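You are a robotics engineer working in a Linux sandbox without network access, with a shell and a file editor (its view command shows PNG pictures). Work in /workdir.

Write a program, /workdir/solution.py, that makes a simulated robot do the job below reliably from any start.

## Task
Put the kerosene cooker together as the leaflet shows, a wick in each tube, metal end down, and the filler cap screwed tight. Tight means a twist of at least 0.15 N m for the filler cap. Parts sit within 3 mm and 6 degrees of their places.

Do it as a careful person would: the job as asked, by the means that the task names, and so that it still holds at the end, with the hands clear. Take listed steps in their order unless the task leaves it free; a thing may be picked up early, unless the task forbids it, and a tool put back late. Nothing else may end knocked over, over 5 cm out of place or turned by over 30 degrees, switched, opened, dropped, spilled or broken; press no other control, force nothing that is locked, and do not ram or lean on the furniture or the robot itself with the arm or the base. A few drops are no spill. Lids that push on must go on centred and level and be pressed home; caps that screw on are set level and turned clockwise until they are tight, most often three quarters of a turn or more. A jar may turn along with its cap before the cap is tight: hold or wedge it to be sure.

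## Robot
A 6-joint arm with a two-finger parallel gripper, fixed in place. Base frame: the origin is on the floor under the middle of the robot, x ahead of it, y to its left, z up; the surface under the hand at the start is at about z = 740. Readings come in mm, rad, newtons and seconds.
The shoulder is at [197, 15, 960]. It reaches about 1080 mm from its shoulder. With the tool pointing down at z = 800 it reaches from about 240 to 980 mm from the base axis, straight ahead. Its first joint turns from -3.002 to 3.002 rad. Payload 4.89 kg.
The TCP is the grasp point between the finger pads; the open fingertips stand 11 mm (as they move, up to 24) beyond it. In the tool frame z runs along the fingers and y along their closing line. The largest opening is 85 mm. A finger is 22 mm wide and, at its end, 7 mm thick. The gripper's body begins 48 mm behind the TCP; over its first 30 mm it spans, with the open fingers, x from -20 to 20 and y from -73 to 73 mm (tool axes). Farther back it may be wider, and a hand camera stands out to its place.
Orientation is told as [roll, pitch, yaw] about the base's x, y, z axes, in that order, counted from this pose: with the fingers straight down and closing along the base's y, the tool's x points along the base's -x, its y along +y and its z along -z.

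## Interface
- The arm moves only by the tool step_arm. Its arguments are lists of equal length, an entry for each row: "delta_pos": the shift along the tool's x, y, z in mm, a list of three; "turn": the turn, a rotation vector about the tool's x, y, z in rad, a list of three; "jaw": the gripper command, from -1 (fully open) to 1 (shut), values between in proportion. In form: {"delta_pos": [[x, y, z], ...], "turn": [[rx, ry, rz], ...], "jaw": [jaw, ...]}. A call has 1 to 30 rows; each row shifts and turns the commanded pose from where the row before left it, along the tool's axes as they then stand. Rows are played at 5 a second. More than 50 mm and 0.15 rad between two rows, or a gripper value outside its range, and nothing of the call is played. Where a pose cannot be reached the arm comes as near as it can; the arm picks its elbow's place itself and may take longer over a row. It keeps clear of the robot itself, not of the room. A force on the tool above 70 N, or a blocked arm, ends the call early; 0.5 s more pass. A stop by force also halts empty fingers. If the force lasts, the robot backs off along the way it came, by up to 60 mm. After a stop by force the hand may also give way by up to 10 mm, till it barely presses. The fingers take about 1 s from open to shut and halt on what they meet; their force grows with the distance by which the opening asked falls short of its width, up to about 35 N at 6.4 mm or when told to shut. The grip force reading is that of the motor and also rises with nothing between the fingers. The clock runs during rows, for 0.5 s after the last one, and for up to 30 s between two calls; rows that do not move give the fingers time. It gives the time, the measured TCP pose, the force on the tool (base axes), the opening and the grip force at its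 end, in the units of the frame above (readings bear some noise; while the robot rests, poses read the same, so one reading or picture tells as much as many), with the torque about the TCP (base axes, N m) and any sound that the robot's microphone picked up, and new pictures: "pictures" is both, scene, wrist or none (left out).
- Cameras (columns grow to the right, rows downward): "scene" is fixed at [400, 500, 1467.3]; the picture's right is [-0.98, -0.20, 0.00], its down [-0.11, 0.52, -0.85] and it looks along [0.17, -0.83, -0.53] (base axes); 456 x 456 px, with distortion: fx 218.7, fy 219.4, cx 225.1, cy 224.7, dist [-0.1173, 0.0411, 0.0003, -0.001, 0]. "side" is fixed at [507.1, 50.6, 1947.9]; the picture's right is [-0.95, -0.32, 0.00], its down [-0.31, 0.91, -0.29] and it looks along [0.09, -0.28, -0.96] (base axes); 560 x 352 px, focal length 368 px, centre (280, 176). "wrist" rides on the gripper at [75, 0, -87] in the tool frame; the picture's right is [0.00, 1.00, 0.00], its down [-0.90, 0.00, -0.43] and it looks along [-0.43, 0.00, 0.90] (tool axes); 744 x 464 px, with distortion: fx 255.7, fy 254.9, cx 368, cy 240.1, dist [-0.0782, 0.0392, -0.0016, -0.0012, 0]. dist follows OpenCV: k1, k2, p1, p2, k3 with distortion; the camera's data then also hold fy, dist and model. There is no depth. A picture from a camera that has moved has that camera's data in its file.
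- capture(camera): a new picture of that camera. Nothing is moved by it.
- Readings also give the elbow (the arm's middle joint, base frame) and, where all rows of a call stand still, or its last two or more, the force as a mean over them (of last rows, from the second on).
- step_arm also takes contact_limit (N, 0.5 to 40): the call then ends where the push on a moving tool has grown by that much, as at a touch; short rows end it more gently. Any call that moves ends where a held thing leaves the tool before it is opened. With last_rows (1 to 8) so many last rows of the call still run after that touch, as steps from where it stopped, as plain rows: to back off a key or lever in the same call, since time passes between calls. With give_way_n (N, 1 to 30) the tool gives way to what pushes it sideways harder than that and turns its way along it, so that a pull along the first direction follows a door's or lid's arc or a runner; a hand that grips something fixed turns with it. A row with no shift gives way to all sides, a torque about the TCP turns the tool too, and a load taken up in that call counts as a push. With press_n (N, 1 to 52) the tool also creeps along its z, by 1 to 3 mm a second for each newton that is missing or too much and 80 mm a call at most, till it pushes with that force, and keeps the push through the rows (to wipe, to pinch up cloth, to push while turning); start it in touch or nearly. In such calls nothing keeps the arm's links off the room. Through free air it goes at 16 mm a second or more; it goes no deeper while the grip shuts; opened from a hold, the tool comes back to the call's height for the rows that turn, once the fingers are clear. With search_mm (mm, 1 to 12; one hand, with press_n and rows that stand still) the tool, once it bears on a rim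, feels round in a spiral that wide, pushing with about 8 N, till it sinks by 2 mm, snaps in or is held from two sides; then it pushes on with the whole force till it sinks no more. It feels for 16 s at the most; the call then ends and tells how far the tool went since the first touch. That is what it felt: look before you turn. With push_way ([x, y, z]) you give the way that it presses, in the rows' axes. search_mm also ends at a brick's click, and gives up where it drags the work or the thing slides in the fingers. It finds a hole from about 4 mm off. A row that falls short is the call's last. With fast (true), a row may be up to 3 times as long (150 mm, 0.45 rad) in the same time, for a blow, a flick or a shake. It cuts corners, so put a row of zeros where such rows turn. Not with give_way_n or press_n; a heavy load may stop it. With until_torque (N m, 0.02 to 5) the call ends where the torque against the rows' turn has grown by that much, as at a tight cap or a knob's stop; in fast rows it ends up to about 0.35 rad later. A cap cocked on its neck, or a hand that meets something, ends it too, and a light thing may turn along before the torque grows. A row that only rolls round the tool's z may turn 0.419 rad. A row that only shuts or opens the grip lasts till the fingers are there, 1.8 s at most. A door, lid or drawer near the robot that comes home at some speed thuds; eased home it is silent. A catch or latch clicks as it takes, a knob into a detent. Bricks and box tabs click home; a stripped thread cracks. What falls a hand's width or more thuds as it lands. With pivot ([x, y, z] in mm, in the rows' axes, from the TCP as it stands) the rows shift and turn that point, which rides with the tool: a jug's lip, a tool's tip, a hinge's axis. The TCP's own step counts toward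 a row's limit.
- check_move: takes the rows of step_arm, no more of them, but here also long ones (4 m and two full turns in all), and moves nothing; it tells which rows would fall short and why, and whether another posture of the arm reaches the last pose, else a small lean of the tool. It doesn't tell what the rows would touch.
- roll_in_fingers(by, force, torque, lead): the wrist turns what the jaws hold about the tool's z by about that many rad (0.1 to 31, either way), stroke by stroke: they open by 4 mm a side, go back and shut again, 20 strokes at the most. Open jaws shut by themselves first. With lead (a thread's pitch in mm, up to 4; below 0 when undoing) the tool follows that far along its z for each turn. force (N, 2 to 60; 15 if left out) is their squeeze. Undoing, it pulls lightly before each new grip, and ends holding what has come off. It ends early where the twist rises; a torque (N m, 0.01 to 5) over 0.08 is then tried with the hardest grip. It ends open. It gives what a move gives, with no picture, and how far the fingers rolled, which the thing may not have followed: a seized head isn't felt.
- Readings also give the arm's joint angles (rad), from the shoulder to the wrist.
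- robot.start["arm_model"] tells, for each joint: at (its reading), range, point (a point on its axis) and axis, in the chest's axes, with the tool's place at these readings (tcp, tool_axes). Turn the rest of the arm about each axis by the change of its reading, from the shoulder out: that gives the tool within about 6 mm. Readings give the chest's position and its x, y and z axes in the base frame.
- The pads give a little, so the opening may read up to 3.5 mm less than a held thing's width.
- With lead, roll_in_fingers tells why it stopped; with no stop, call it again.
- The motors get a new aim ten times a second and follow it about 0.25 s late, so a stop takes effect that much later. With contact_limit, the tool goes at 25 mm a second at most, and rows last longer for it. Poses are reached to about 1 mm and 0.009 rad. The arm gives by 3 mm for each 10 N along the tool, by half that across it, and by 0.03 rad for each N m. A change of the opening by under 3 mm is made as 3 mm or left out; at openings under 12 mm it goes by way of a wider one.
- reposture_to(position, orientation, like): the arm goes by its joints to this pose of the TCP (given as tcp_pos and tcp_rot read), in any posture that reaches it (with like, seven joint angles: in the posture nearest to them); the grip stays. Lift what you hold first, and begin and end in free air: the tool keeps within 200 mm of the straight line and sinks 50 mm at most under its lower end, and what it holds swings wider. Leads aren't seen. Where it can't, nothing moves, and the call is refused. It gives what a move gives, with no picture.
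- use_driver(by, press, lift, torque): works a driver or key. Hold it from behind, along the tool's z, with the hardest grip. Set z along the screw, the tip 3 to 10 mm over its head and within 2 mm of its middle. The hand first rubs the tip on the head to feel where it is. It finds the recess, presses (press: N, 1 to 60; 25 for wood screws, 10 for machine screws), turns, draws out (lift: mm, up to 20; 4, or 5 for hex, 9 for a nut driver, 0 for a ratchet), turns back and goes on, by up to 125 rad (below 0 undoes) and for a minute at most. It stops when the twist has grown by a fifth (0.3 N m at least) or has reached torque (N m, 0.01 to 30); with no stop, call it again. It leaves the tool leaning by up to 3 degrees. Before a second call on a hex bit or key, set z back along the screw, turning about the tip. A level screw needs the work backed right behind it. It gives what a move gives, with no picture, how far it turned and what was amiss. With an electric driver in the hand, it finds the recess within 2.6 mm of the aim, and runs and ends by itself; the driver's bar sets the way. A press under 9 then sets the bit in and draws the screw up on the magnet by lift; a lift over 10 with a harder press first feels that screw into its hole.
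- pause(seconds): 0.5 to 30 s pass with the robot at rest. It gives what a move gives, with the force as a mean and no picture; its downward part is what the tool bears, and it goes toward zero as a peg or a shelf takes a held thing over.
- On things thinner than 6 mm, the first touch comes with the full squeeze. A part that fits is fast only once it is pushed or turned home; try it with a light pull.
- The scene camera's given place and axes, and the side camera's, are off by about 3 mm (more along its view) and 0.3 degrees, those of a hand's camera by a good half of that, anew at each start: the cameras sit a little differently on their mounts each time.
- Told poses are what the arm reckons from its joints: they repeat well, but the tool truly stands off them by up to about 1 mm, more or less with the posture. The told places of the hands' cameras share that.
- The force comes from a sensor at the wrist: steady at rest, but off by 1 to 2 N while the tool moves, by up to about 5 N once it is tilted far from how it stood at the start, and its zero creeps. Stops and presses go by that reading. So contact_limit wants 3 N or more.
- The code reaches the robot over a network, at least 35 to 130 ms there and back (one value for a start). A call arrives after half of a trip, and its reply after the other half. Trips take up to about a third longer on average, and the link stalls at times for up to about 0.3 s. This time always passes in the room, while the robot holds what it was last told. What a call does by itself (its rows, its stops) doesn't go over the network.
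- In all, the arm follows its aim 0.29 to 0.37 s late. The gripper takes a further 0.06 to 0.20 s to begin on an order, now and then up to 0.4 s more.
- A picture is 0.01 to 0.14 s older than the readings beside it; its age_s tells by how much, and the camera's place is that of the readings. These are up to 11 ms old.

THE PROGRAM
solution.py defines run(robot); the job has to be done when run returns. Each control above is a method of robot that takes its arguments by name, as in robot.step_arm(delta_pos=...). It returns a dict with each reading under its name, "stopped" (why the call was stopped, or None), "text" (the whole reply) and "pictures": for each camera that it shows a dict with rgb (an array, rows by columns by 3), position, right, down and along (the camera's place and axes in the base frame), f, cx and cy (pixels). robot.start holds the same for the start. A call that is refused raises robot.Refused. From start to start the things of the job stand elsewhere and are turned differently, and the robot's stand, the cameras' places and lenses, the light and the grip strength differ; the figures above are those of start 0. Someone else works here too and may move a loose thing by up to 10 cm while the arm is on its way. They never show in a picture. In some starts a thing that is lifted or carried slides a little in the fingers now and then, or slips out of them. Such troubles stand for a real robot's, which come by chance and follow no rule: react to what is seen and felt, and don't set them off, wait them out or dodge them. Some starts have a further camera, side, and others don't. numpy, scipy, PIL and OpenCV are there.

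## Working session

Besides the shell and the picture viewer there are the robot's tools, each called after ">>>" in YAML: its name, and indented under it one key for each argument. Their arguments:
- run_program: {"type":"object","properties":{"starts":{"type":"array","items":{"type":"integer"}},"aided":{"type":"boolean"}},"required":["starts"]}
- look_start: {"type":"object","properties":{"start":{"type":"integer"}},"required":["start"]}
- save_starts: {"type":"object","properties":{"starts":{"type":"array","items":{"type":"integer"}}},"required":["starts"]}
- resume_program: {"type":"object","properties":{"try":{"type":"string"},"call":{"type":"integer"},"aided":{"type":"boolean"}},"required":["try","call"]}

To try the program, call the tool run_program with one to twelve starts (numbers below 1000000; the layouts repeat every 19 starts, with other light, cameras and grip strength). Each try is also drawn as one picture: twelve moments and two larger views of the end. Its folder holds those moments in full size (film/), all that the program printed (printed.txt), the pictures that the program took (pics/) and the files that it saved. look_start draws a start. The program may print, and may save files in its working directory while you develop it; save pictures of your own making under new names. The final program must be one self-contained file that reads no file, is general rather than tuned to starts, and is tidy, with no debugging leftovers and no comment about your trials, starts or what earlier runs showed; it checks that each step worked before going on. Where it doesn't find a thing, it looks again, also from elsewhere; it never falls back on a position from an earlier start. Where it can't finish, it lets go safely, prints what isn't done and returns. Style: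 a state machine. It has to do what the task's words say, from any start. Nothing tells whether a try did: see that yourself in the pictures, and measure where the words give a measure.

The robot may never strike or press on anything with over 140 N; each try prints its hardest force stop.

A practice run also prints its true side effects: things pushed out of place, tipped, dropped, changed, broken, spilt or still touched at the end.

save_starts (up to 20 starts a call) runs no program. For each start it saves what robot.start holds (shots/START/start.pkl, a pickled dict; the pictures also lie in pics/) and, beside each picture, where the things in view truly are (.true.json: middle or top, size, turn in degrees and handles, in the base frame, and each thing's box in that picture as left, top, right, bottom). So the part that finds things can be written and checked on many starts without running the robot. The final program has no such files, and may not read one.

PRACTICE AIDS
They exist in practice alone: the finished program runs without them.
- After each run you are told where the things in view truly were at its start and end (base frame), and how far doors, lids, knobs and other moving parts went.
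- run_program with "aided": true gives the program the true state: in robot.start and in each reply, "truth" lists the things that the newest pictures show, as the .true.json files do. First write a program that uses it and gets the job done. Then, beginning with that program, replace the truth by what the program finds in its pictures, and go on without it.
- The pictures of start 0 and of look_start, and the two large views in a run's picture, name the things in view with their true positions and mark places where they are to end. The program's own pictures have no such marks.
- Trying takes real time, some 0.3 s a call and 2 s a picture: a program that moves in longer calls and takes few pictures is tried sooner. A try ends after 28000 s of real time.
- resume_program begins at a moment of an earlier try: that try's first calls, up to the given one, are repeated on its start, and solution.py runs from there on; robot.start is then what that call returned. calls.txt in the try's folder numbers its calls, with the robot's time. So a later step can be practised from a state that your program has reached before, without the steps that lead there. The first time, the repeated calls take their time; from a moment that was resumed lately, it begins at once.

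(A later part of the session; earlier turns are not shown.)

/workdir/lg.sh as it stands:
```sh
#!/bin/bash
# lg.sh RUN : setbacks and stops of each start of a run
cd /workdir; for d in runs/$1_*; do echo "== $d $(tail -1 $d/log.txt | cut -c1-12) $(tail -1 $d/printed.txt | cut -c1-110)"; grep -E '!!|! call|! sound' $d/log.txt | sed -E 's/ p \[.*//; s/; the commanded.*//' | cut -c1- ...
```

```bash
cd /workdir && ls runs | tail -20 && ./lg.sh 014 6 2>&1 | cut -c1-200 | head -80; wc -l src/*.py solution.py
```

```text
013_start1
013_start10
013_start12
013_start13
013_start16
013_start3
013_start5
013_start7
014_start19
014_start21
014_start23
014_start25
014_start27
014_start28
014_start30
014_start33
014_start34
014_start35
014_start36
014_start37
== runs/014_start19  363  922.4  The cooker is put together and its filler cap is tight.
== runs/014_start21  375  890.0  The cooker is put together and its filler cap is tight.
 184  491.3 !! the wick did not go in
== runs/014_start23  365  878.8  The cooker is put together and its filler cap is tight.
== runs/014_start25   27   51.1  
== runs/014_start27  399 1001.3  The cooker is put together and its filler cap is tight.
 340  862.9 !! the top ring is out of reach
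== runs/014_start28   27   54.6  
== runs/014_start30  381  952.9  The cooker is put together and its filler cap is tight.
== runs/014_start33   27   53.3  
tail: cannot open 'runs/014_start34/log.txt' for reading: No such file or directory
== runs/014_start34  
grep: runs/014_start34/log.txt: No such file or directory
== runs/014_start35  438 1117.2  The cooker is put together and its filler cap is tight.
 321  811.4 !! the top ring is out of reach
 345  885.6 !! the fingers missed the top ring
 363  929.9 !! the fingers missed the top ring
 383  980.7 !! the tank was not where it was seen
== runs/014_start36  369  895.1  The cooker is put together and its filler cap is tight.
== runs/014_start37  460 1107.9  The cooker is put together and its filler cap is tight.
  45  124.5 !! the strainer did not go in
   ! call 57 step_arm stopped in row 3: it sank and bears again, or is held from two sides
 231  611.5 !! the wick did not go in
   ! call 296 step_arm stopped in row 6: the held thing left the tool
 296  740.8 !! the heat shield slipped out
   ! call 313 step_arm stopped in row 14: the held thing left the tool
   135 src/a_geometry.py
   155 src/b_arm.py
   205 src/c_vision.py
   239 src/d_parts.py
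   137 src/e_bench.py
    93 src/f_search.py
   519 src/g_job.py
  1553 solution.py
  3036 total
```

```bash
cd /workdir && ls runs/014_start28; tail -20 runs/014_start28/printed.txt | cut -c1-220; tail -5 runs/014_start28/calls.txt | cut -c1-200; free -m; nproc
```

```text
calls.txt
film
film.png
log.txt
pics
printed.txt
solution.py
23 45.8 s capture
24 50.1 s step_arm
25 50.3 s capture
26 54.6 s step_arm
27 54.8 s capture
               total        used        free      shared  buff/cache   available
Mem:            3984         339        3578          13         290        3645
Swap:              0           0           0
2
```

```bash
cd /workdir && cat src/a_geometry.py src/b_arm.py src/c_vision.py
```

```text
"""Assembles the kerosene cooker in the leaflet's order, by wrist camera and touch.

Lengths are in mm, angles in rad, forces in N. A part's frame has its origin in
the middle of its underside and z along its axis; the tank's x points at its neck.
"""
from dataclasses import dataclass

import cv2
import numpy as np
from scipy.spatial.transform import Rotation

# ---------------------------------------------------------------- geometry

X, Y, Z = np.eye(3)
TOOL_DOWN = np.diag([-1.0, 1.0, -1.0])


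def turn(vector):
    return Rotation.from_rotvec(vector).as_matrix()


def turn_vector(matrix):
    return Rotation.from_matrix(matrix).as_rotvec()


def unit(v):
    return v / np.linalg.norm(v, axis=-1, keepdims=True)


def heading(angle):
    return np.stack([np.cos(angle), np.sin(angle), np.zeros_like(angle)], axis=-1)


def bearing(v):
    return np.arctan2(v[1], v[0])


def wrap(angle, period=2 * np.pi):
    return (angle + period / 2) % period - period / 2


def apart(a, b):
    """Horizontal distance."""
    return np.linalg.norm((np.asarray(a) - b)[..., :2], axis=-1)


def swing(a, b):
    """The shortest rotation that takes direction a to direction b."""
    axis = np.cross(a, b)
    size = np.linalg.norm(axis)
    return turn(axis / size * np.arctan2(size, a @ b)) if size > 1e-9 else np.eye(3)


class Pose:
    def __init__(self, p=(0, 0, 0), R=None):
        self.p = np.array(p, float)
        self.R = np.eye(3) if R is None else R

    def __mul__(self, other):
        return Pose(self.at(other.p), self.R @ other.R)

    def inv(self):
        return Pose(-self.R.T @ self.p, self.R.T)

    def at(self, points):
        return np.asarray(points, float) @ self.R.T + self.p

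    def local(self, points):
        return (np.asarray(points, float) - self.p) @ self.R

    def shifted(self, by):
        return Pose(self.p + by, self.R)

    @property
    def yaw(self):
        return bearing(self.R[:, 0])

    @property
    def tilt(self):
        return np.arccos(np.clip(self.R[2, 2], -1, 1))


def upright(p, yaw=0.0):
    return Pose(p, turn(Z * yaw))


def pointing(yaw, lean=0.0):
    """Tool axes with the camera behind and the fingers leaning toward the bearing yaw."""
    return turn(Z * yaw) @ turn(-Y * lean) @ TOOL_DOWN


def in_boxes(eye, points, boxes):
    """Whether the sight line from eye to each point passes through one of the boxes."""
    ray = points - eye
    ray = np.where(np.abs(ray) < 1e-9, 1e-9, ray)
    hit = np.zeros(points.shape[:-1], bool)
    for low, high in boxes:
        a, b = (low - eye) / ray, (high - eye) / ray
        near, far = np.minimum(a, b).max(-1), np.maximum(a, b).min(-1)
        hit |= (near < far) & (near < 1) & (far > 0)
    return hit


def drum(radius, bottom, top, bore=0.0, at=(0, 0)):
    """An upright cylinder or tube; parts are modelled as a few of them."""
    return np.array(at[:2], float), radius, bottom, top, bore


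def in_drums(eye, points, drums):
    """Whether the sight line from eye to each point passes through one of the drums."""
    ray = points - eye
    rise = np.where(np.abs(ray[..., 2]) < 1e-9, 1e-9, ray[..., 2])
    run = (ray[..., :2] ** 2).sum(-1) + 1e-9
    hit = np.zeros(points.shape[:-1], bool)
    for at, radius, bottom, top, bore in drums:
        a, b = (bottom + 0.4 - eye[2]) / rise, (top - 0.4 - eye[2]) / rise
        first, last = np.maximum(np.minimum(a, b), 0), np.minimum(np.maximum(a, b), 1)
        nearest = np.clip(ray[..., :2] @ (at - eye[:2]) / run, first, last)
        gaps = [apart(ray[..., :2] * t[..., None], at - eye[:2]) for t in (nearest, first, last)]
        hit |= (first < last) & (gaps[0] < radius - 0.4) & (np.maximum(*gaps[1:]) > bore + 0.4)
    return hit


def from_drums(points, drums):
    """Distance of each point from the nearest of the drums, below zero inside."""
    least = np.full(points.shape[:-1], np.inf)
    for at, radius, bottom, top, bore in drums:
        out = apart(points[..., :2], at)
        side = np.maximum(out - radius, bore - out) if bore else out - radius
        end = np.maximum(points[..., 2] - top, bottom - points[..., 2])
        least = np.minimum(least, np.where((side > 0) & (end > 0), np.hypot(side, end),
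                                           np.maximum(side, end)))
    return least


# ---------------------------------------------------------------- arm and hand

FULL_OPENING = 85.0
CAMERA_IN_TOOL = np.array([75.0, 0.0, -87.0])
POSITION_STEP, ANGLE_STEP = 1.0, 0.009
STILL = (np.zeros(3), np.zeros(3))


def tip_reach(opening):
    """How far the fingertips stand beyond the TCP."""
    return 24.2 - 13.2 * (max(opening - 10, 0) / 75) ** 2.2


def hand_boxes(opening):
    """The fingers, their links and the palm as boxes in the tool frame."""
    half, tip = opening / 2, tip_reach(opening)
    right = [((-11, half, tip - 12), (11, half + 8, tip)),
             ((-11, half, tip - 38), (11, half + 13, tip - 12)),
             ((-15, half, tip - 58), (15, half + 31, tip - 38)),
             ((-20, 0, -85), (20, max(half + 31, 62), tip - 58))]
    left = [((a[0], -b[1], a[2]), (b[0], -a[1], b[2])) for a, b in right]
    palm = [((-38, -45, -200), (38, 45, -66))]
    return [(np.array(a, float), np.array(b, float)) for a, b in right + left + palm]


def hand_points(opening):
    """Points on the hand and its camera, in the tool frame."""
    camera = (np.array([40.0, -32, -125]), np.array([100.0, 32, -70]))
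    clouds = []
    for low, high in hand_boxes(opening) + [camera]:
        axes = [np.linspace(a, b, int((b - a) / 13) + 2) for a, b in zip(low, high)]
        cloud = np.stack(np.meshgrid(*axes), -1).reshape(-1, 3)
        clouds.append(cloud[np.isclose(cloud, low).any(1) | np.isclose(cloud, high).any(1)])
    return np.vstack(clouds)


class Arm:
    """Moves the tool to absolute poses and keeps the newest readings."""

    def __init__(self, robot):
        self.robot = robot
        self._read(robot.start)
        self.aim = self.pose
        self.opening = self.width if self.reply["grasp_force"] < 10 else 0.0
        self._measure_links(robot.start["arm_model"], robot.start["chest position"])

    def _measure_links(self, model, chest):
        joints, across = np.array(model["point"]), np.array(model["axis"][1])
        self.hub = joints[0] + chest
        self.offset = abs((joints[6] - joints[0]) @ across)
        self.length = sum(np.linalg.norm(np.cross(joints[b] - joints[a], across))
                          for a, b in ((1, 3), (3, 4)))
        self.wrist_link = np.linalg.norm(joints[6] - joints[5]) / np.sqrt(2)
        self.tool_link = np.linalg.norm(np.cross(model["tcp"] - joints[5], model["axis"][5]))
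        self.roll_range = model["range"][6][1]

    def _read(self, reply):
        self.reply = reply
        self.pose = Pose(reply["tcp_pos"],
                         Rotation.from_euler("xyz", reply["tcp_rot"]).as_matrix() @ TOOL_DOWN)
        self.width = reply["grip_width"]
        self.force = np.array(reply["ft_force"], float)
        self.torque = np.array(reply["torque"], float)
        self.stopped = reply["stopped"]

    def posture(self, pose):
        """Distance from shoulder to wrist, and angle of the last joint, for a tool pose."""
        along = pose.R[:, 2]
        wrist = pose.p - self.tool_link * along - self.hub
        first = bearing(wrist) - np.arcsin(min(1, self.offset / np.hypot(*wrist[:2])))
        across = heading(first + np.pi / 2)
        link = unit(np.cross(across, along))
        span = wrist + self.wrist_link * link - self.offset * across
        roll = np.arctan2(along @ np.cross(link, pose.R[:, 0]), link @ pose.R[:, 0])
        return np.linalg.norm(span), roll, [self.hub + span + k * across for k in (-25, 30, 85, 134)]

    def reaches(self, pose, spare=8.0, roll_spare=0.15):
        span, roll, _ = self.posture(pose)
        return 190 < span < self.length - spare and abs(roll) < self.roll_range - roll_spare

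    def outward(self, p):
        """The yaw at which the last joint is in the middle of its range, for a place."""
        return bearing(p - self.hub) - np.arcsin(min(1, self.offset / apart(p, self.hub)))

    def play(self, rows, **options):
        """Plays rows of (shift, turn) in tool axes; False if they were stopped."""
        jaw = float(np.clip(1 - 2 * self.opening / FULL_OPENING, -1, 1))
        for first in range(0, len(rows), 30):
            batch = rows[first:first + 30]
            self._read(self.robot.step_arm(delta_pos=[list(map(float, row[0])) for row in batch],
                                           turn=[list(map(float, row[1])) for row in batch],
                                           jaw=[jaw] * len(batch), **options))
            for shift, spin in batch:
                self.aim = self.aim * Pose(shift, turn(spin))
            if self.stopped or "press_n" in options or "give_way_n" in options:
                self.aim = self.pose
            if self.stopped:
                return False
        return True

    def line(self, start, goal, step=40.0, angle=0.13):
        """Poses along the straight line, rolling the way that the last joint can go."""
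        roll = self.posture(start)[1] - self.posture(goal)[1]
        tip = swing(start.R[:, 2], goal.R[:, 2])
        spin = turn_vector((tip @ start.R).T @ goal.R)[2]
        spin -= 2 * np.pi * np.round((spin + roll) / (2 * np.pi))
        tip = turn_vector(tip)
        count = int(max(1, np.ceil(np.linalg.norm(goal.p - start.p) / step),
                        np.ceil(np.hypot(spin, np.linalg.norm(tip)) / angle)))
        return [Pose(start.p + t * (goal.p - start.p), turn(t * tip) @ start.R @ turn(Z * t * spin))
                for t in np.linspace(0, 1, count + 1)[1:]]

    def move(self, *goals, step=40.0, angle=0.13, rest=1, **options):
        poses = [self.aim]
        for goal in goals:
            poses += self.line(poses[-1], goal, step, angle)
        steps = [a.inv() * b for a, b in zip(poses, poses[1:])]
        return self.play([(s.p, turn_vector(s.R)) for s in steps] + [STILL] * rest, **options)

    def settle(self, goal, point=(0, 0, 0)):
        """Brings a point of the tool to the motors' nearest step to where goal has it."""
        point = np.array(point, float)
        for _ in range(3):
            spin = turn_vector(goal.R @ self.pose.R.T)
            spin = np.round(spin / ANGLE_STEP / 1.3) * ANGLE_STEP
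            shift = goal.at(point) - self.pose.p - turn(spin) @ self.pose.R @ point
            shift = np.round(shift / POSITION_STEP / 1.15) * POSITION_STEP
            if not (shift[:2].any() or spin.any() or abs(shift[2]) > 1):
                break
            if np.linalg.norm(shift) > 20 or np.linalg.norm(spin) > 0.1:
                return False
            aim = self.aim
            if not self.play([(aim.R.T @ shift, aim.R.T @ spin), STILL]):
                return False
            self.aim = goal
        return True

    def feel(self, shift, limit=4.0, step=4.0):
        """Moves by a shift in base axes until something pushes back; True if it did."""
        return not self.move(self.aim.shifted(shift), step=step, rest=0, contact_limit=limit)

    def grip(self, opening):
        self.opening = opening
        self.play([STILL] * 2)

    def roll(self, **options):
        """Turns what is between the fingers, stroke by stroke; tells by how much."""
        self._read(self.robot.roll_in_fingers(**options))
        self.aim = self.pose
        return abs(self.reply["fingers rolled"])

    def picture(self):
        return self.robot.capture(camera="wrist")["pictures"]["wrist"]


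# ---------------------------------------------------------------- fitting outlines to pictures

# How the colour changes across an edge, going outward; ANY takes a change of any kind.
ANY = np.zeros(3)
LIGHTER = np.full(3, 1 / 3)
REDDER = np.array([0.8, -0.8, 0.0])
YELLOWER = np.array([0.5, 0.5, -1.0])


class View:
    """A picture, its camera, and the hand as it stood in it."""

    def __init__(self, picture, mount, tool, opening):
        self.rgb = np.asarray(picture["rgb"], np.float32)
        axes = np.array([picture["right"], picture["down"], picture["along"]], float).T
        self.told = Pose(picture["position"], turn(turn_vector(axes)))
        self.camera = self.told * mount
        self.focal = np.array([picture["f"], picture.get("fy", picture["f"])])
        self.centre = np.array([picture["cx"], picture["cy"]])
        self.lens = np.array(picture.get("dist", np.zeros(5)), float)
        self.tool, self.opening = tool, opening
        self._smoothed = {}

    def pixel(self, q):
        """Where points given in the camera's frame appear."""
        depth = np.maximum(q[..., 2], 1.0)
        x, y = np.clip(q[..., 0] / depth, -3, 3), np.clip(q[..., 1] / depth, -3, 3)
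        k1, k2, p1, p2, k3 = self.lens
        r2 = x * x + y * y
        gain = 1 + r2 * (k1 + r2 * (k2 + r2 * k3))
        return np.stack([x * gain + 2 * p1 * x * y + p2 * (r2 + 2 * x * x),
                         y * gain + 2 * p2 * x * y + p1 * (r2 + 2 * y * y)], -1) * self.focal + self.centre

    def project(self, points):
        return self.pixel(self.camera.local(points))

    def sees(self, points, blockers=()):
        """Whether points are in the picture and hidden neither by the hand nor by blockers."""
        uv = self.project(points)
        size = np.array(self.rgb.shape[1::-1])
        clear = np.all((uv > 4) & (uv < size - 5), axis=-1)
        boxes = [(low - 1, high + 1) for low, high in hand_boxes(self.opening)]
        clear &= ~in_boxes(self.tool.local(self.camera.p), self.tool.local(points), boxes)
        for thing in blockers:
            clear &= ~in_drums(thing.pose.local(self.camera.p), thing.pose.local(points), thing.kind.drums)
        return clear

    def free_pixels(self):
        """1 where the picture shows something else than the hand, 0 elsewhere."""
        free = np.pad(np.ones(np.subtract(self.rgb.shape[:2], 8), np.uint8), 4)
        for low, high in hand_boxes(self.opening)[:-1]:
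            cloud = np.stack(np.meshgrid(*np.linspace(low - 2, high + 2, 4).T), -1).reshape(-1, 3)
            uv = np.clip(self.project(self.tool.at(cloud)), -2000, 2000).astype(np.int32)
            cv2.fillConvexPoly(free, cv2.convexHull(uv), 0)
        return free

    def colours(self, uv, blur=0.6):
        if blur not in self._smoothed:
            self._smoothed[blur] = cv2.GaussianBlur(self.rgb, (0, 0), blur)
        flat = uv.reshape(-1, 2).astype(np.float32)
        grid = np.pad(flat, ((0, -len(flat) % 512), (0, 0))).reshape(-1, 512, 2)
        values = cv2.remap(self._smoothed[blur], grid, None, cv2.INTER_LINEAR,
                           borderMode=cv2.BORDER_REPLICATE)
        return values.reshape(-1, 3)[:len(flat)].reshape(uv.shape[:-1] + (3,))


class Sketch:
    """Collects the edges of a part that show from one eye point, in the part's frame."""

    def __init__(self, eye):
        self.eye = eye
        self.pieces = []

    def add(self, points, along, outward, tint, side=0):
        """side 1 keeps the edges of faces turned to the eye, -1 those of faces turned away."""
        rows = np.stack(np.broadcast_arrays(points, along, outward, tint), axis=1)
        facing = ((self.eye - rows[:, 0]) * rows[:, 2]).sum(1)
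        self.pieces.append(rows[side * facing >= 0])

    def rim(self, radius, z, tint, side=0, at=(0, 0, 0), count=18):
        angles = np.linspace(0, 2 * np.pi, int(np.clip(radius * 2.5, count, 120)), endpoint=False)
        out = heading(angles)
        self.add(np.add(at, z * Z) + radius * out, heading(angles + np.pi / 2), out, tint, side)

    def flanks(self, radius, bottom, top, tint, at=(0, 0, 0)):
        distance = apart(self.eye, at)
        if distance > radius + 12:
            heights = np.linspace(bottom, top, int(max(3, (top - bottom) / 3)))[:, None] * Z
            for sign in (-1, 1):
                out = heading(bearing(self.eye - at) + sign * np.arccos(radius / distance))
                self.add(heights + at + radius * out, Z, out, tint)

    def line(self, start, end, outward, tint, side=0):
        count = int(max(3, np.linalg.norm(end - start) / 2.5))
        self.add(np.linspace(start, end, count), unit(end - start), outward, tint, side)


class Edges:
    """The visible edge points of a thing at a pose, as one view shows them."""

    def __init__(self, view, thing, pose, blockers=()):
        rows = thing.edges(pose.local(view.camera.p))
        rows = rows[view.sees(pose.at(rows[:, 0]), blockers)]
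        self.view, self.local, self.tint = view, rows[:, 0], rows[:, 3]
        self.points = pose.at(self.local)
        self.uv = view.project(self.points)
        along, outward = (view.project(pose.at(self.local + 0.1 * rows[:, k])) - self.uv for k in (1, 2))
        self.along = unit(along + 1e-12)
        self.normal = self.along[:, ::-1] * [1, -1]
        self.normal *= np.where((outward * self.normal).sum(1) < 0, -1, 1)[:, None]

    def contrast(self, change):
        """Colour changes (..., point, rgb) weighed by what each edge should show."""
        return np.where(self.tint.any(axis=1), (change * self.tint).sum(-1),
                        np.linalg.norm(change, axis=-1) / 1.7)

    def search(self, reach):
        """Offset (pixels, along the normal) and weight of the best edge near each point."""
        steps = np.arange(-reach - 1, reach + 1.01, 0.5)
        uv = self.uv + steps[:, None, None] * self.normal
        profile = sum(self.view.colours(uv + k * self.along) for k in (-0.8, 0, 0.8)) / 3
        slope, places = self.contrast(profile[2:] - profile[:-2]), steps[1:-1]
        peak = (slope[1:-1] >= slope[:-2]) & (slope[1:-1] >= slope[2:])
        nearness = np.exp(-0.5 * (places[1:-1, None] / reach) ** 2)
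        best = np.argmax(peak * slope[1:-1] * nearness, axis=0)
        index = np.arange(len(best))
        a, b, c = (slope[best + k, index] for k in range(3))
        offset = places[best + 1] + 0.25 * np.clip((a - c) / np.minimum(a - 2 * b + c, -1e-6), -2, 2)
        return offset, peak[best, index] * np.clip((b - 2) / 8, 0, 1)

    def slopes(self):
        """Change of each point's offset with its place in the camera's frame."""
        q = self.view.camera.local(self.points)
        return q, np.stack([((self.view.pixel(q + 0.01 * e) - self.uv) * self.normal).sum(1) / 0.01
                            for e in (X, Y, Z)], axis=1)


def scan(views, thing, pose, changes, blockers=(), blur=1.0):
    """Edge evidence, from 0 to 1, for a thing at pose shifted by each of changes."""
    total, count = np.zeros(len(changes)), 0
    for view in views:
        edges = Edges(view, thing, pose, blockers)
        if len(edges.uv):
            uv = view.project(edges.points + changes[:, None])
            across = edges.normal * max(1.0, blur)
            contrast = edges.contrast(view.colours(uv + across, blur) - view.colours(uv - across, blur))
            total += (contrast / (np.abs(contrast) + 12)).sum(1)
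            count += len(edges.uv)
    return total / max(count, 8)


def shifts(radius, step, a=X, b=Y):
    line = np.arange(-(radius // step), radius // step + 1) * step
    i, j = (g.ravel() for g in np.meshgrid(line, line))
    keep = np.hypot(i, j) <= radius + 1e-6
    return i[keep, None] * a + j[keep, None] * b


class Fit:
    """Fits a thing's pose, and if asked the camera's mount, to the edges in some views.

    slack is how far the pose may be off, as shifts along and turns about the axes of
    the frame about (the thing's own if left out).
    """

    def __init__(self, views, thing, pose, slack, blockers=(), reaches=(4, 3, 2, 1.5),
                 about=None, mount=None, mount_slack=(0,) * 6):
        about = about or pose
        self.pose, self.mount, self.quality, self.count = pose, mount, 0.0, 0
        self.spread = np.array(slack, float)
        prior = 1 / np.maximum(np.concatenate([slack, mount_slack]), 1e-6) ** 2
        change = np.zeros(12)
        for reach in reaches:
            rows, offsets, weights = [], [], []
            for view in views:
                edges = Edges(view, thing, self.pose, blockers)
                if len(edges.uv):
                    q, by_camera = edges.slopes()
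                    by_part = by_camera @ view.camera.R.T @ about.R
                    rows.append(np.hstack([by_part, np.cross(about.local(edges.points), by_part),
                                           -by_camera, -np.cross(q, by_camera)]))
                    offset, weight = edges.search(reach)
                    offsets.append(offset)
                    weights.append(weight)
            if not rows:
                return
            rows, offsets, weights = np.vstack(rows), np.concatenate(offsets), np.concatenate(weights)
            step = np.zeros(12)
            for _ in range(6):
                trust = weights / (1 + ((offsets - rows @ step) / (0.35 * reach)) ** 2)
                normal = (rows.T * trust) @ rows + np.diag(prior)
                step = np.linalg.solve(normal, (rows.T * trust) @ offsets - prior * change)
            change += step
            moved = about * Pose(change[:3], turn(change[3:6])) * about.inv() * pose
            self.pose = Pose(moved.p, turn(turn_vector(moved.R)))
            if mount is not None:
                self.mount = mount * Pose(change[6:9], turn(change[9:]))
                for view in views:
                    view.camera = view.told * self.mount
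        self.count = len(weights)
        agreeing = weights * (np.abs(offsets - rows @ step) < 0.9)
        self.quality = agreeing.sum() / max(self.count, 20 * len(views))
        self.spread = np.sqrt(np.diag(np.linalg.inv(normal)))[:6]
```

```bash
cd /workdir && cat src/d_parts.py src/e_bench.py src/f_search.py
```

```text
# ---------------------------------------------------------------- the parts

TABLE = 740.0
TUBES = [36 * heading(np.radians(30 + 60 * k)) + 96 * Z for k in range(6)]
SOCKETS = [100 * heading(np.radians(60 + 120 * k)) + 75 * Z for k in range(3)]
NECK = np.array([98.0, 0.0, 100.0])
RING_HOLES = [100 * heading(np.radians(60 + 120 * k)) for k in range(3)]
ROUND = 36


def tank_outline(sketch):
    sketch.rim(121.5, 48.5, -REDDER, side=-1)
    sketch.rim(66, 95, REDDER)
    sketch.rim(10.2, 0, LIGHTER, at=NECK)
    sketch.rim(13.5, 0, ANY, side=-1, at=NECK)
    for socket in SOCKETS:
        sketch.rim(6.9, 0, X, at=socket)
    for tube in TUBES:
        sketch.rim(8, 0.5, -YELLOWER, at=tube)
        sketch.rim(5.55, -0.3, Y, at=tube)


def strainer_outline(sketch):
    sketch.rim(12.8, 29, ANY, side=-1)
    sketch.rim(12.9, 27.2, -YELLOWER, side=1)
    sketch.rim(7.9, 29, ANY)


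def cap_outline(sketch):
    sketch.rim(16.4, 17, -YELLOWER, side=-1)
    sketch.rim(16.1, 17, ANY, side=1)
    sketch.rim(16.9, 0.3, -YELLOWER, side=1)
    sketch.flanks(17.1, 2, 14, -YELLOWER)


def wick_outline(sketch):
    sketch.rim(4.9, 62, -Z, side=-1)
    sketch.rim(4.9, 62, ANY, side=1)
    sketch.rim(4.9, 12.5, -LIGHTER, side=1)
    sketch.flanks(4.8, 14, 60, ANY)


def inner_outline(sketch):
    sketch.rim(28, 80.2, ANY, side=-1)
    sketch.rim(28, 78.7, ANY, side=1)


def outer_outline(sketch):
    sketch.rim(48.9, 80, ANY)
    sketch.rim(46.6, 80, LIGHTER)
    sketch.rim(46.6, 0.3, ANY, side=-1)
    sketch.flanks(49, 4, 70, ANY)


def shield_outline(sketch):
    sketch.rim(63.8, 89.7, ANY)
    sketch.rim(61.6, 90, ANY, side=1)
    sketch.rim(64, 0, ANY, side=1)
    sketch.rim(61.4, 0.5, ANY, side=-1)


def leg_outline(sketch):
    sketch.rim(6.8, 142.3, ANY)
    sketch.rim(6.5, 142, ANY, side=1, count=50)
    sketch.rim(11.9, 19.5, ANY)
    sketch.flanks(6.5, 32, 138, ANY)


def ring_outline(sketch):
    sketch.rim(68, 3, REDDER, side=1)
    sketch.rim(68, 1, REDDER, side=-1)
    sketch.rim(117.2, 18, -REDDER, side=-1)
    sketch.rim(117.2, 0, -REDDER, side=1)
    for hole in RING_HOLES:
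        sketch.rim(5, 3, REDDER, at=hole)


def grate_outline(sketch):
    for radius, tint, top_side in ((67, LIGHTER, -1), (60, -LIGHTER, 1)):
        sketch.rim(radius, 10.6, tint, side=top_side)
        sketch.rim(radius, 0, tint, side=-top_side)
    for k in range(4):
        along, across = heading(k * np.pi / 2), heading((k + 1) * np.pi / 2)
        for z, side in ((28, -1), (11.5, 1)):
            for sign in (-1, 1):
                face = z * Z + sign * 3.5 * across
                sketch.line(face + 28 * along, face + 54 * along, sign * across, LIGHTER, side)
                sketch.line(face + 72 * along, face + 85 * along, sign * across, LIGHTER, side)
            for sign, radius in ((-1, 25.5), (1, 87.7)):
                end = z * Z + radius * along
                sketch.line(end - 2 * across, end + 2 * across, sign * along, LIGHTER, side)


def block_outline(length, width, height):
    def outline(sketch):
        for out, along, reach, span in ((X, Y, length, width), (Y, X, width, length)):
            for sign in (-1, 1):
                for z, side in ((height, -1), (0, 1)):
                    middle = sign * reach / 2 * out + z * Z
                    sketch.line(middle - (span / 2 - 2) * along, middle + (span / 2 - 2) * along,
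                                sign * out, -YELLOWER, side)
    return outline


@dataclass(eq=False)
class Kind:
    """What is known of a kind of part: its looks and bulk, how to hold it, where it goes."""
    name: str
    outline: object
    drums: list
    turns: int = ROUND          # the turns about its axis in which it looks the same
    likeness: float = 0.16      # the least evidence on which a search takes something for it
    sway: float = 0.0           # how far it may lean where it stands
    holds: tuple = ()           # (place of the fingertips, yaw of the tool) in its frame
    leans: tuple = (0.0,)       # leans of the tool with which it may be held
    width: float = 0.0          # between the fingers
    opening: float = 0.0        # to take it
    release: float = 0.0        # to let it go
    seats: tuple = ()           # its places in the tank's frame
    entry: float = 0.0          # from this height over its seat on, it may touch something
    guided: float = 0.0         # from this height down, it can only slide home

    @property
    def height(self):
        return max(d[3] for d in self.drums)

    @property
    def radius(self):
        return max(np.linalg.norm(d[0]) + d[1] for d in self.drums)

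    @property
    def oblong(self):
        return self.turns == 2

    @property
    def footing(self):
        """The radius of a circle of table that it surely takes up."""
        return self.drums[0][1]

    def grips(self):
        """Pairs of lean and tool pose in the part's frame."""
        for tips, yaw in self.holds:
            for lean in self.leans:
                axes = pointing(yaw, lean)
                yield lean, Pose(tips - axes[:, 2] * tip_reach(self.width), axes)

    def points(self):
        """Points on its surface."""
        return np.vstack([np.append(at, z) + radius * heading(np.linspace(0, 6.28, int(radius / 3) + 4))
                          for at, radius, bottom, top, _ in self.drums
                          for z in np.linspace(bottom, top, int((top - bottom) / 25) + 2)])


def either_wall(radius, z):
    return tuple(((0, side * radius, z), 0.0) for side in (-1, 1))


TANK = Kind("tank", tank_outline,
            [drum(121.5, 0, 48), drum(100, 48, 58), drum(66, 89, 95), drum(26, 95, 103),
             drum(46, 95, 103, 43), drum(61, 95, 103, 58), drum(13.5, 50, 99.5, at=NECK)]
            + [drum(10, 50, 74.5, at=socket) for socket in SOCKETS], turns=1, likeness=0.04)
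STRAINER = Kind("strainer", strainer_outline, [drum(9, 0, 27), drum(13, 27, 29)],
                holds=(((0, 0, 23), 0.0),), leans=(0.0, 0.3), width=24.4, opening=42, release=36,
                seats=(Pose(NECK - 26 * Z),), entry=26, guided=15)
CAP = Kind("filler cap", cap_outline, [drum(17.2, 0, 16.5)],
           holds=(((0, 0, 5), 0.0),), leans=(0.0, 0.3), width=34.8, opening=52, release=44,
           seats=(Pose(NECK - 5 * Z),), entry=8, guided=4)
WICK = Kind("wick", wick_outline, [drum(5, 0, 62)], sway=0.02,
            holds=(((0, 0, 51), 0.0),), leans=(0.0, 0.2, 0.4, -0.2), width=10, opening=24, release=18,
            seats=tuple(Pose(tube - 41 * Z) for tube in TUBES), entry=41, guided=24)
INNER = Kind("inner sleeve", inner_outline, [drum(28, 0, 80.2)],
             holds=(((0, 0, 58), 0.0),), leans=(0.0, 0.3), width=56, opening=76, release=68,
             seats=(Pose(95 * Z),), entry=22, guided=4)
OUTER = Kind("outer sleeve", outer_outline, [drum(49, 0, 80, 46.5)],
             holds=either_wall(47.8, 62), leans=(0.0, 0.3), width=2.5, opening=24, release=11,
             seats=(Pose(95 * Z),), entry=84, guided=4.5)
SHIELD = Kind("heat shield", shield_outline, [drum(64, 0, 90, 61.5)],
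              holds=either_wall(62.8, 73), leans=(0.0, 0.3), width=2.5, opening=24, release=9,
              seats=(Pose(95 * Z),), entry=84, guided=4.5)
LEG = Kind("leg", leg_outline, [drum(6.5, 0, 142), drum(11.7, 18, 19.5), drum(4, 142, 156)], sway=0.02,
           holds=(((0, 0, 108), 0.0),), leans=(0.0, 0.25, 0.5, 0.75), width=13, opening=30, release=24,
           seats=tuple(Pose(socket - 18 * Z) for socket in SOCKETS), entry=18, guided=9)
RING = Kind("top ring", ring_outline, [drum(117.2, 0, 3, 68), drum(117.2, 3, 18, 113)], turns=3, likeness=0.07,
            holds=tuple((92.6 * heading(a) + Z, a + side * np.pi / 2)
                        for a in np.radians([-40, -20, 0, 20, 40]) for side in (-1, 1)),
            width=49.5, opening=60, release=59, seats=(Pose(200 * Z),), entry=15, guided=5)
GRATE = Kind("grate", grate_outline,
             [drum(67, 0, 10.6, 60)] + [drum(3.5, 11, 28, at=r * heading(k * np.pi / 2))
                                        for k in range(4) for r in range(29, 86, 7)], turns=4, likeness=0.05,
             holds=(((36, 0, 10), 0.0), ((36, 0, 10), np.pi)), leans=(0.0, 0.3),
             width=7, opening=26, release=20, seats=(upright(197 * Z, np.pi / 4),), entry=6, guided=3)
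WICK_HOLDER = Kind("wick holder", block_outline(200, 45, 26),
                   [drum(22.5, 0, 26, at=(x, 0)) for x in np.linspace(-77, 77, 8)], turns=2, likeness=0.12)
LEG_HOLDER = Kind("leg holder", block_outline(130, 50, 28),
                  [drum(25, 0, 28, at=(x, 0)) for x in np.linspace(-40, 40, 5)], turns=2, likeness=0.12)
STORES = {WICK_HOLDER: (WICK, [Pose((34 * (k - 2.5), 0, 6)) for k in range(6)]),
          LEG_HOLDER: (LEG, [Pose((45 * (k - 1), 0, 10)) for k in range(3)])}
PLAINEST_FIRST = [TANK, RING, WICK_HOLDER, LEG_HOLDER, SHIELD, GRATE, OUTER, INNER, CAP, STRAINER]
LEAFLET_ORDER = [STRAINER, CAP] + [WICK] * 6 + [INNER, OUTER, SHIELD] + [LEG] * 3 + [RING, GRATE]


class Thing:
    """A part, holder or the tank where it is thought to be, with the parts that it carries."""

    def __init__(self, kind, pose=None):
        self.kind, self.pose = kind, pose or Pose()
        self.base, self.seat, self.riders = None, None, []

    def place(self, pose):
        self.pose = pose
        for rider in self.riders:
            rider.pose = pose * rider.seat

    def put_on(self, base, seat):
        self.base, self.seat, self.pose = base, seat, base.pose * seat
        base.riders.append(self)

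    def take_off(self):
        if self.base:
            self.base.riders.remove(self)
        self.base = self.seat = None

    def edges(self, eye):
        """Rows of (point, along, outward, tint) for the edges that show from eye, in its frame."""
        members = [(self.kind, Pose())] + [(rider.kind, rider.seat) for rider in self.riders]
        pieces = []
        for kind, seat in members:
            sketch = Sketch(seat.local(eye))
            kind.outline(sketch)
            rows = np.concatenate(sketch.pieces)
            rows[:, :3] = rows[:, :3] @ seat.R.T
            rows[:, 0] += seat.p
            pieces.append(rows)
        rows = np.concatenate(pieces)
        for kind, seat in members:
            rows = rows[~in_drums(seat.local(eye), seat.local(rows[:, 0]), kind.drums)]
        return rows


# ---------------------------------------------------------------- the bench and moves over it

WRIST_RADIUS = 55.0


def spun(pose, kind):
    """The poses in which a part looks the same as in this one."""
    return [pose * upright(np.zeros(3), 2 * np.pi * k / kind.turns) for k in range(kind.turns)]


def hover_over(kind, grip):
    """How far the hand stands over its grip while it looks at the part."""
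    return kind.height + 20 - grip.at(tip_reach(kind.width) * Z)[2]


class Bench:
    """Where everything stands, and the choice of grips and ways that keep clear of it."""

    def __init__(self, arm):
        self.arm, self.things, self.tank = arm, [], None

    def others(self, thing):
        return [t for t in self.things if t is not thing and t.base is not thing]

    def loose(self, kind):
        return [t for t in self.things if t.kind is kind and t.base is not self.tank]

    def top(self, things):
        return max([t.pose.p[2] + t.kind.height for t in things] + [TABLE])

    def hover(self, part, seat):
        """The height over its seat at which a part is clear of all that the tank carries."""
        top = self.top([self.tank] + self.tank.riders)
        return max(part.kind.entry + 14, top + 10 - self.tank.pose.at(seat.p)[2])

    def gaps(self, tools, cloud, without):
        """For each tool pose, the distance of the cloud and the wrist from each thing."""
        points = np.array([tool.at(cloud) for tool in tools])
        wrists = np.array([self.arm.posture(tool)[2] for tool in tools])
        gaps = [points[..., 2].min(1) - TABLE + 12]
        for thing in self.others(without):
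            near = apart(points, thing.pose.p) < thing.kind.radius + 45 + 160 * thing.pose.tilt
            hand = np.full(near.shape, 45.0)
            hand[near] = from_drums(thing.pose.local(points[near]), thing.kind.drums)
            wrist = from_drums(thing.pose.local(wrists), thing.kind.drums) - WRIST_RADIUS
            gaps.append(np.minimum(hand.min(1), wrist.min(1)))
        return np.array(gaps).T

    def costs(self, tools, part, held, opening, least_rise):
        """How awkward each tool pose is, and the way up from it with the part in hand."""
        costs, hand = np.full(len(tools), np.inf), hand_points(opening)
        able = [k for k, tool in enumerate(tools)
                if self.arm.reaches(tool) and self.arm.reaches(tool.shifted(least_rise * Z))]
        if able:
            load = np.vstack([hand, held.at(part.kind.points())])
            gaps = self.gaps([tools[k] for k in able], hand, part)
            gaps = np.minimum(gaps, self.gaps([tools[k].shifted(least_rise * Z) for k in able], hand, part))
            ways = [self.way_up(tools[k], self.safe_height(tools[k], load, part)) for k in able]
            for share in (0.15, 0.4, 0.7):
                poses = [low.shifted(share * (top.p - low.p)) for low, top in ways]
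                gaps = np.minimum(gaps, self.gaps(poses, load, part))
            rolls = np.array([self.arm.posture(tools[k])[1] for k in able])
            costs[able] = (np.maximum(20 - gaps, 0) ** 2).sum(1) + 6 * rolls ** 2
        return costs

    def seat_costs(self, part, seats, held):
        """How awkward it is to set a held part into each of these seats (tank frame)."""
        kind = part.kind
        tools = [self.tank.pose * seat * held.inv() for seat in seats]
        costs = self.costs(tools, part, held, kind.release, kind.entry + 14)
        if kind is LEG:
            mouth = self.tank.pose.at(seats[0].p + (kind.entry + 1) * Z) + 12 * heading(np.arange(6.0))
            for k, tool in enumerate(tools):
                eye = tool.at(CAMERA_IN_TOOL) + kind.entry * Z
                costs[k] += 100 * any(in_drums(t.pose.local(eye), t.pose.local(mouth), t.kind.drums).any()
                                      for t in self.others(part))
        return costs

    def choose_grip(self, part, seat):
        """The grip that best suits both places, as (cost, the part's pose for it, grip).

        Where there is none, the pose only tells whether the part itself is within reach.
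        """
        kind, best = part.kind, (np.inf, None, None)
        poses, seats = spun(part.pose, kind), spun(seat, kind)
        for lean, grip in kind.grips():
            if 100 * abs(lean) < best[0]:
                take = self.costs([pose * grip for pose in poses], part, grip.inv(), kind.opening,
                                  hover_over(kind, grip))
                cost = 100 * abs(lean) + take.min() + self.seat_costs(part, seats, grip.inv()).min()
                if cost < best[0] or (best[1] is None and take.min() < np.inf):
                    best = cost, poses[take.argmin()], grip
        return best

    def over_neck(self):
        """The upright tool that turns the cap, with its last joint wound back; None if out of reach."""
        place = self.tank.pose * CAP.seats[0].shifted(1.5 * Z)
        tools = [pose * next(CAP.grips())[1] for pose in spun(place, CAP)]
        tool = min(tools, key=lambda t: abs(self.arm.posture(t)[1] + 2.7))
        return tool if self.arm.reaches(tool.shifted(25 * Z)) else None

    def free_pull(self, thing, distance):
        """A shift that brings a thing that much nearer to the robot, well clear of the others."""
        inward = bearing(self.arm.hub - thing.pose.p)
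        pulls = [distance / np.cos(a) * heading(inward + a) for a in np.linspace(-0.9, 0.9, 13)]
        points = np.vstack([t.pose.at(t.kind.points()) for t in self.others(thing)])

        def merit(pull):
            gap = min(apart(points, thing.pose.p + k * pull).min() for k in (0.5, 1)) - thing.kind.radius
            return min(gap, 40) - 0.1 * np.linalg.norm(pull)
        return max(pulls, key=merit)

    def safe_height(self, tool, cloud, without):
        """The tool's height at which the cloud passes over everything."""
        return self.top(self.others(without)) + 25 - (cloud @ tool.R.T)[:, 2].min()

    def within_reach(self, tool):
        """The tool pose, drawn in toward the robot as far as the arm's length demands."""
        inward = -heading(bearing(tool.p - self.arm.hub))
        for _ in range(30):
            excess = self.arm.posture(tool)[0] - (self.arm.length - 9)
            if excess <= 0:
                break
            tool = tool.shifted((excess + 1) * inward)
        return tool

    def way_up(self, tool, z):
        """Two waypoints from a tool pose to the height z: straight up, then inward if need be."""
        low, top = tool, Pose([*tool.p[:2], max(z, tool.p[2])], tool.R)
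        if self.arm.reaches(top, roll_spare=0):
            return top, top
        for rise in (64, 64, 64, 32, 16, 8, 4):
            if self.arm.reaches(low.shifted(rise * Z), roll_spare=0):
                low = low.shifted(rise * Z)
        return low, self.within_reach(top)


# ---------------------------------------------------------------- searching the table

CELL = 2.0


class Chart:
    """The edges that several views show, laid out on level planes over a patch of table."""

    def __init__(self, views, low, high):
        self.views = views
        self.free = [view.free_pixels() for view in views]
        axes = [a + CELL * np.arange(np.ceil((b - a) / CELL / 8) * 8) for a, b in zip(low[:2], high)]
        self.cells = np.stack(np.meshgrid(*axes, [TABLE]), -1)[:, :, 0]
        self._planes, self._fields = {}, {}

    def _plane(self, z):
        """For each view, the colour's slopes along x and y and the view's weight in each cell."""
        if z not in self._planes:
            size, layers = self.cells.shape[1::-1], []
            knots = cv2.resize(self.cells, (size[0] // 4, size[1] // 4)) + z * Z
            for view, free in zip(self.views, self.free):
                uv = cv2.resize(view.project(knots).astype(np.float32), size)
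                rgb = cv2.GaussianBlur(view.colours(uv), (0, 0), 0.8)
                steep = ((view.camera.p - knots)[..., 2] / np.linalg.norm(view.camera.p - knots, axis=-1))
                weight = cv2.resize(steep.astype(np.float32) ** 4, size) * cv2.remap(free, uv, None, 0)
                layers.append([cv2.Sobel(rgb, -1, k, 1 - k, scale=0.25) for k in (1, 0)] + [weight])
            self._planes = {z: layers}
        return self._planes[z]

    def _field(self, z, tint):
        """Edge strength and direction as complex numbers; for ANY the angle is doubled."""
        if (z, tint) not in self._fields:
            total, weights = 0, 0.4
            for dx, dy, weight in self._plane(z):
                slope = dx + 1j * dy
                if any(tint):
                    slope = slope @ np.float32(tint)
                    total += weight * slope / (np.abs(slope) + 8)
                else:
                    total += weight * (slope ** 2).sum(-1) / ((np.abs(slope) ** 2).sum(-1) + 200)
                weights += weight
            self._fields[z, tint] = total / weights
        return self._fields[z, tint]

    def evidence(self, thing, yaw=0.0):
        """For each cell, how well the edges agree with the thing standing there."""
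        rows = thing.edges(1e5 * Z)
        rows = rows[np.abs(rows[:, 1, 2]) < 0.9]
        places, outward = ((rows[:, k, 0] + 1j * rows[:, k, 1]) * np.exp(1j * yaw) for k in (0, 2))
        half = int(np.abs(places).max() / CELL) + 2
        i, j = (np.round(part / CELL).astype(int) + half for part in (places.imag, places.real))
        keys = [(3 * round(row[0, 2] / 3), tuple(row[3])) for row in rows]
        total = 0
        for z, tint in sorted(set(keys)):
            these = np.array([key == (z, tint) for key in keys])
            kernel = np.zeros((2 * half + 1,) * 2, np.complex64)
            np.add.at(kernel, (i[these], j[these]), outward[these] ** (1 if any(tint) else 2))
            for part in (np.real, np.imag):
                total += cv2.filter2D(part(self._field(z, tint)).copy(), -1, part(kernel).copy(),
                                      borderType=cv2.BORDER_CONSTANT)
        return total / len(rows)

    def candidates(self, thing, others, count=2):
        """The likeliest poses of a thing in the room that the others leave."""
        yaws = np.arange(0, np.pi, 0.09) if thing.kind.oblong else np.zeros(1)
        maps = np.array([self.evidence(thing, yaw) for yaw in yaws])
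        best = maps.max(0)
        for other in (other for other in others if not other.base):
            best[apart(self.cells, other.pose.p) < other.kind.footing + thing.kind.footing - 8] = -1
        for _ in range(count):
            peak = np.unravel_index(best.argmax(), best.shape)
            yield best[peak], upright(self.cells[peak], yaws[maps[:, peak[0], peak[1]].argmax()])
            best[apart(self.cells, self.cells[peak]) < 20] = -1

    def find(self, thing, others):
        """The thing's pose, or None if nothing on the patch looks enough like it."""
        fits = [(evidence, self._refine(thing, pose, others))
                for evidence, pose in self.candidates(thing, others)]
        evidence, fit = max(fits, key=lambda pair: pair[0] * pair[1].quality)
        return fit.pose if evidence * fit.quality > thing.kind.likeness else None

    def _refine(self, thing, pose, others):
        kind = thing.kind
        middle = pose.at(kind.height / 2 * Z)
        views = sorted(self.views, key=lambda v: apart(v.camera.p, middle) + 400 * ~v.sees(middle))[:4]
        if kind.turns < ROUND and not kind.oblong:
            poses = [upright(pose.p, yaw) for yaw in np.arange(0, 2 * np.pi / kind.turns, 0.05)]
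            pose = max(poses, key=lambda p: scan(views[:3], thing, p, shifts(2, 2)).max())
        changes = shifts(5, 1)
        pose = pose.shifted(changes[scan(views, thing, pose, changes, others).argmax()])
        return Fit(views, thing, pose, (3, 3, 0, 0, 0, 0.05 * (kind.turns < ROUND)), others, (3, 2, 1.5))
```

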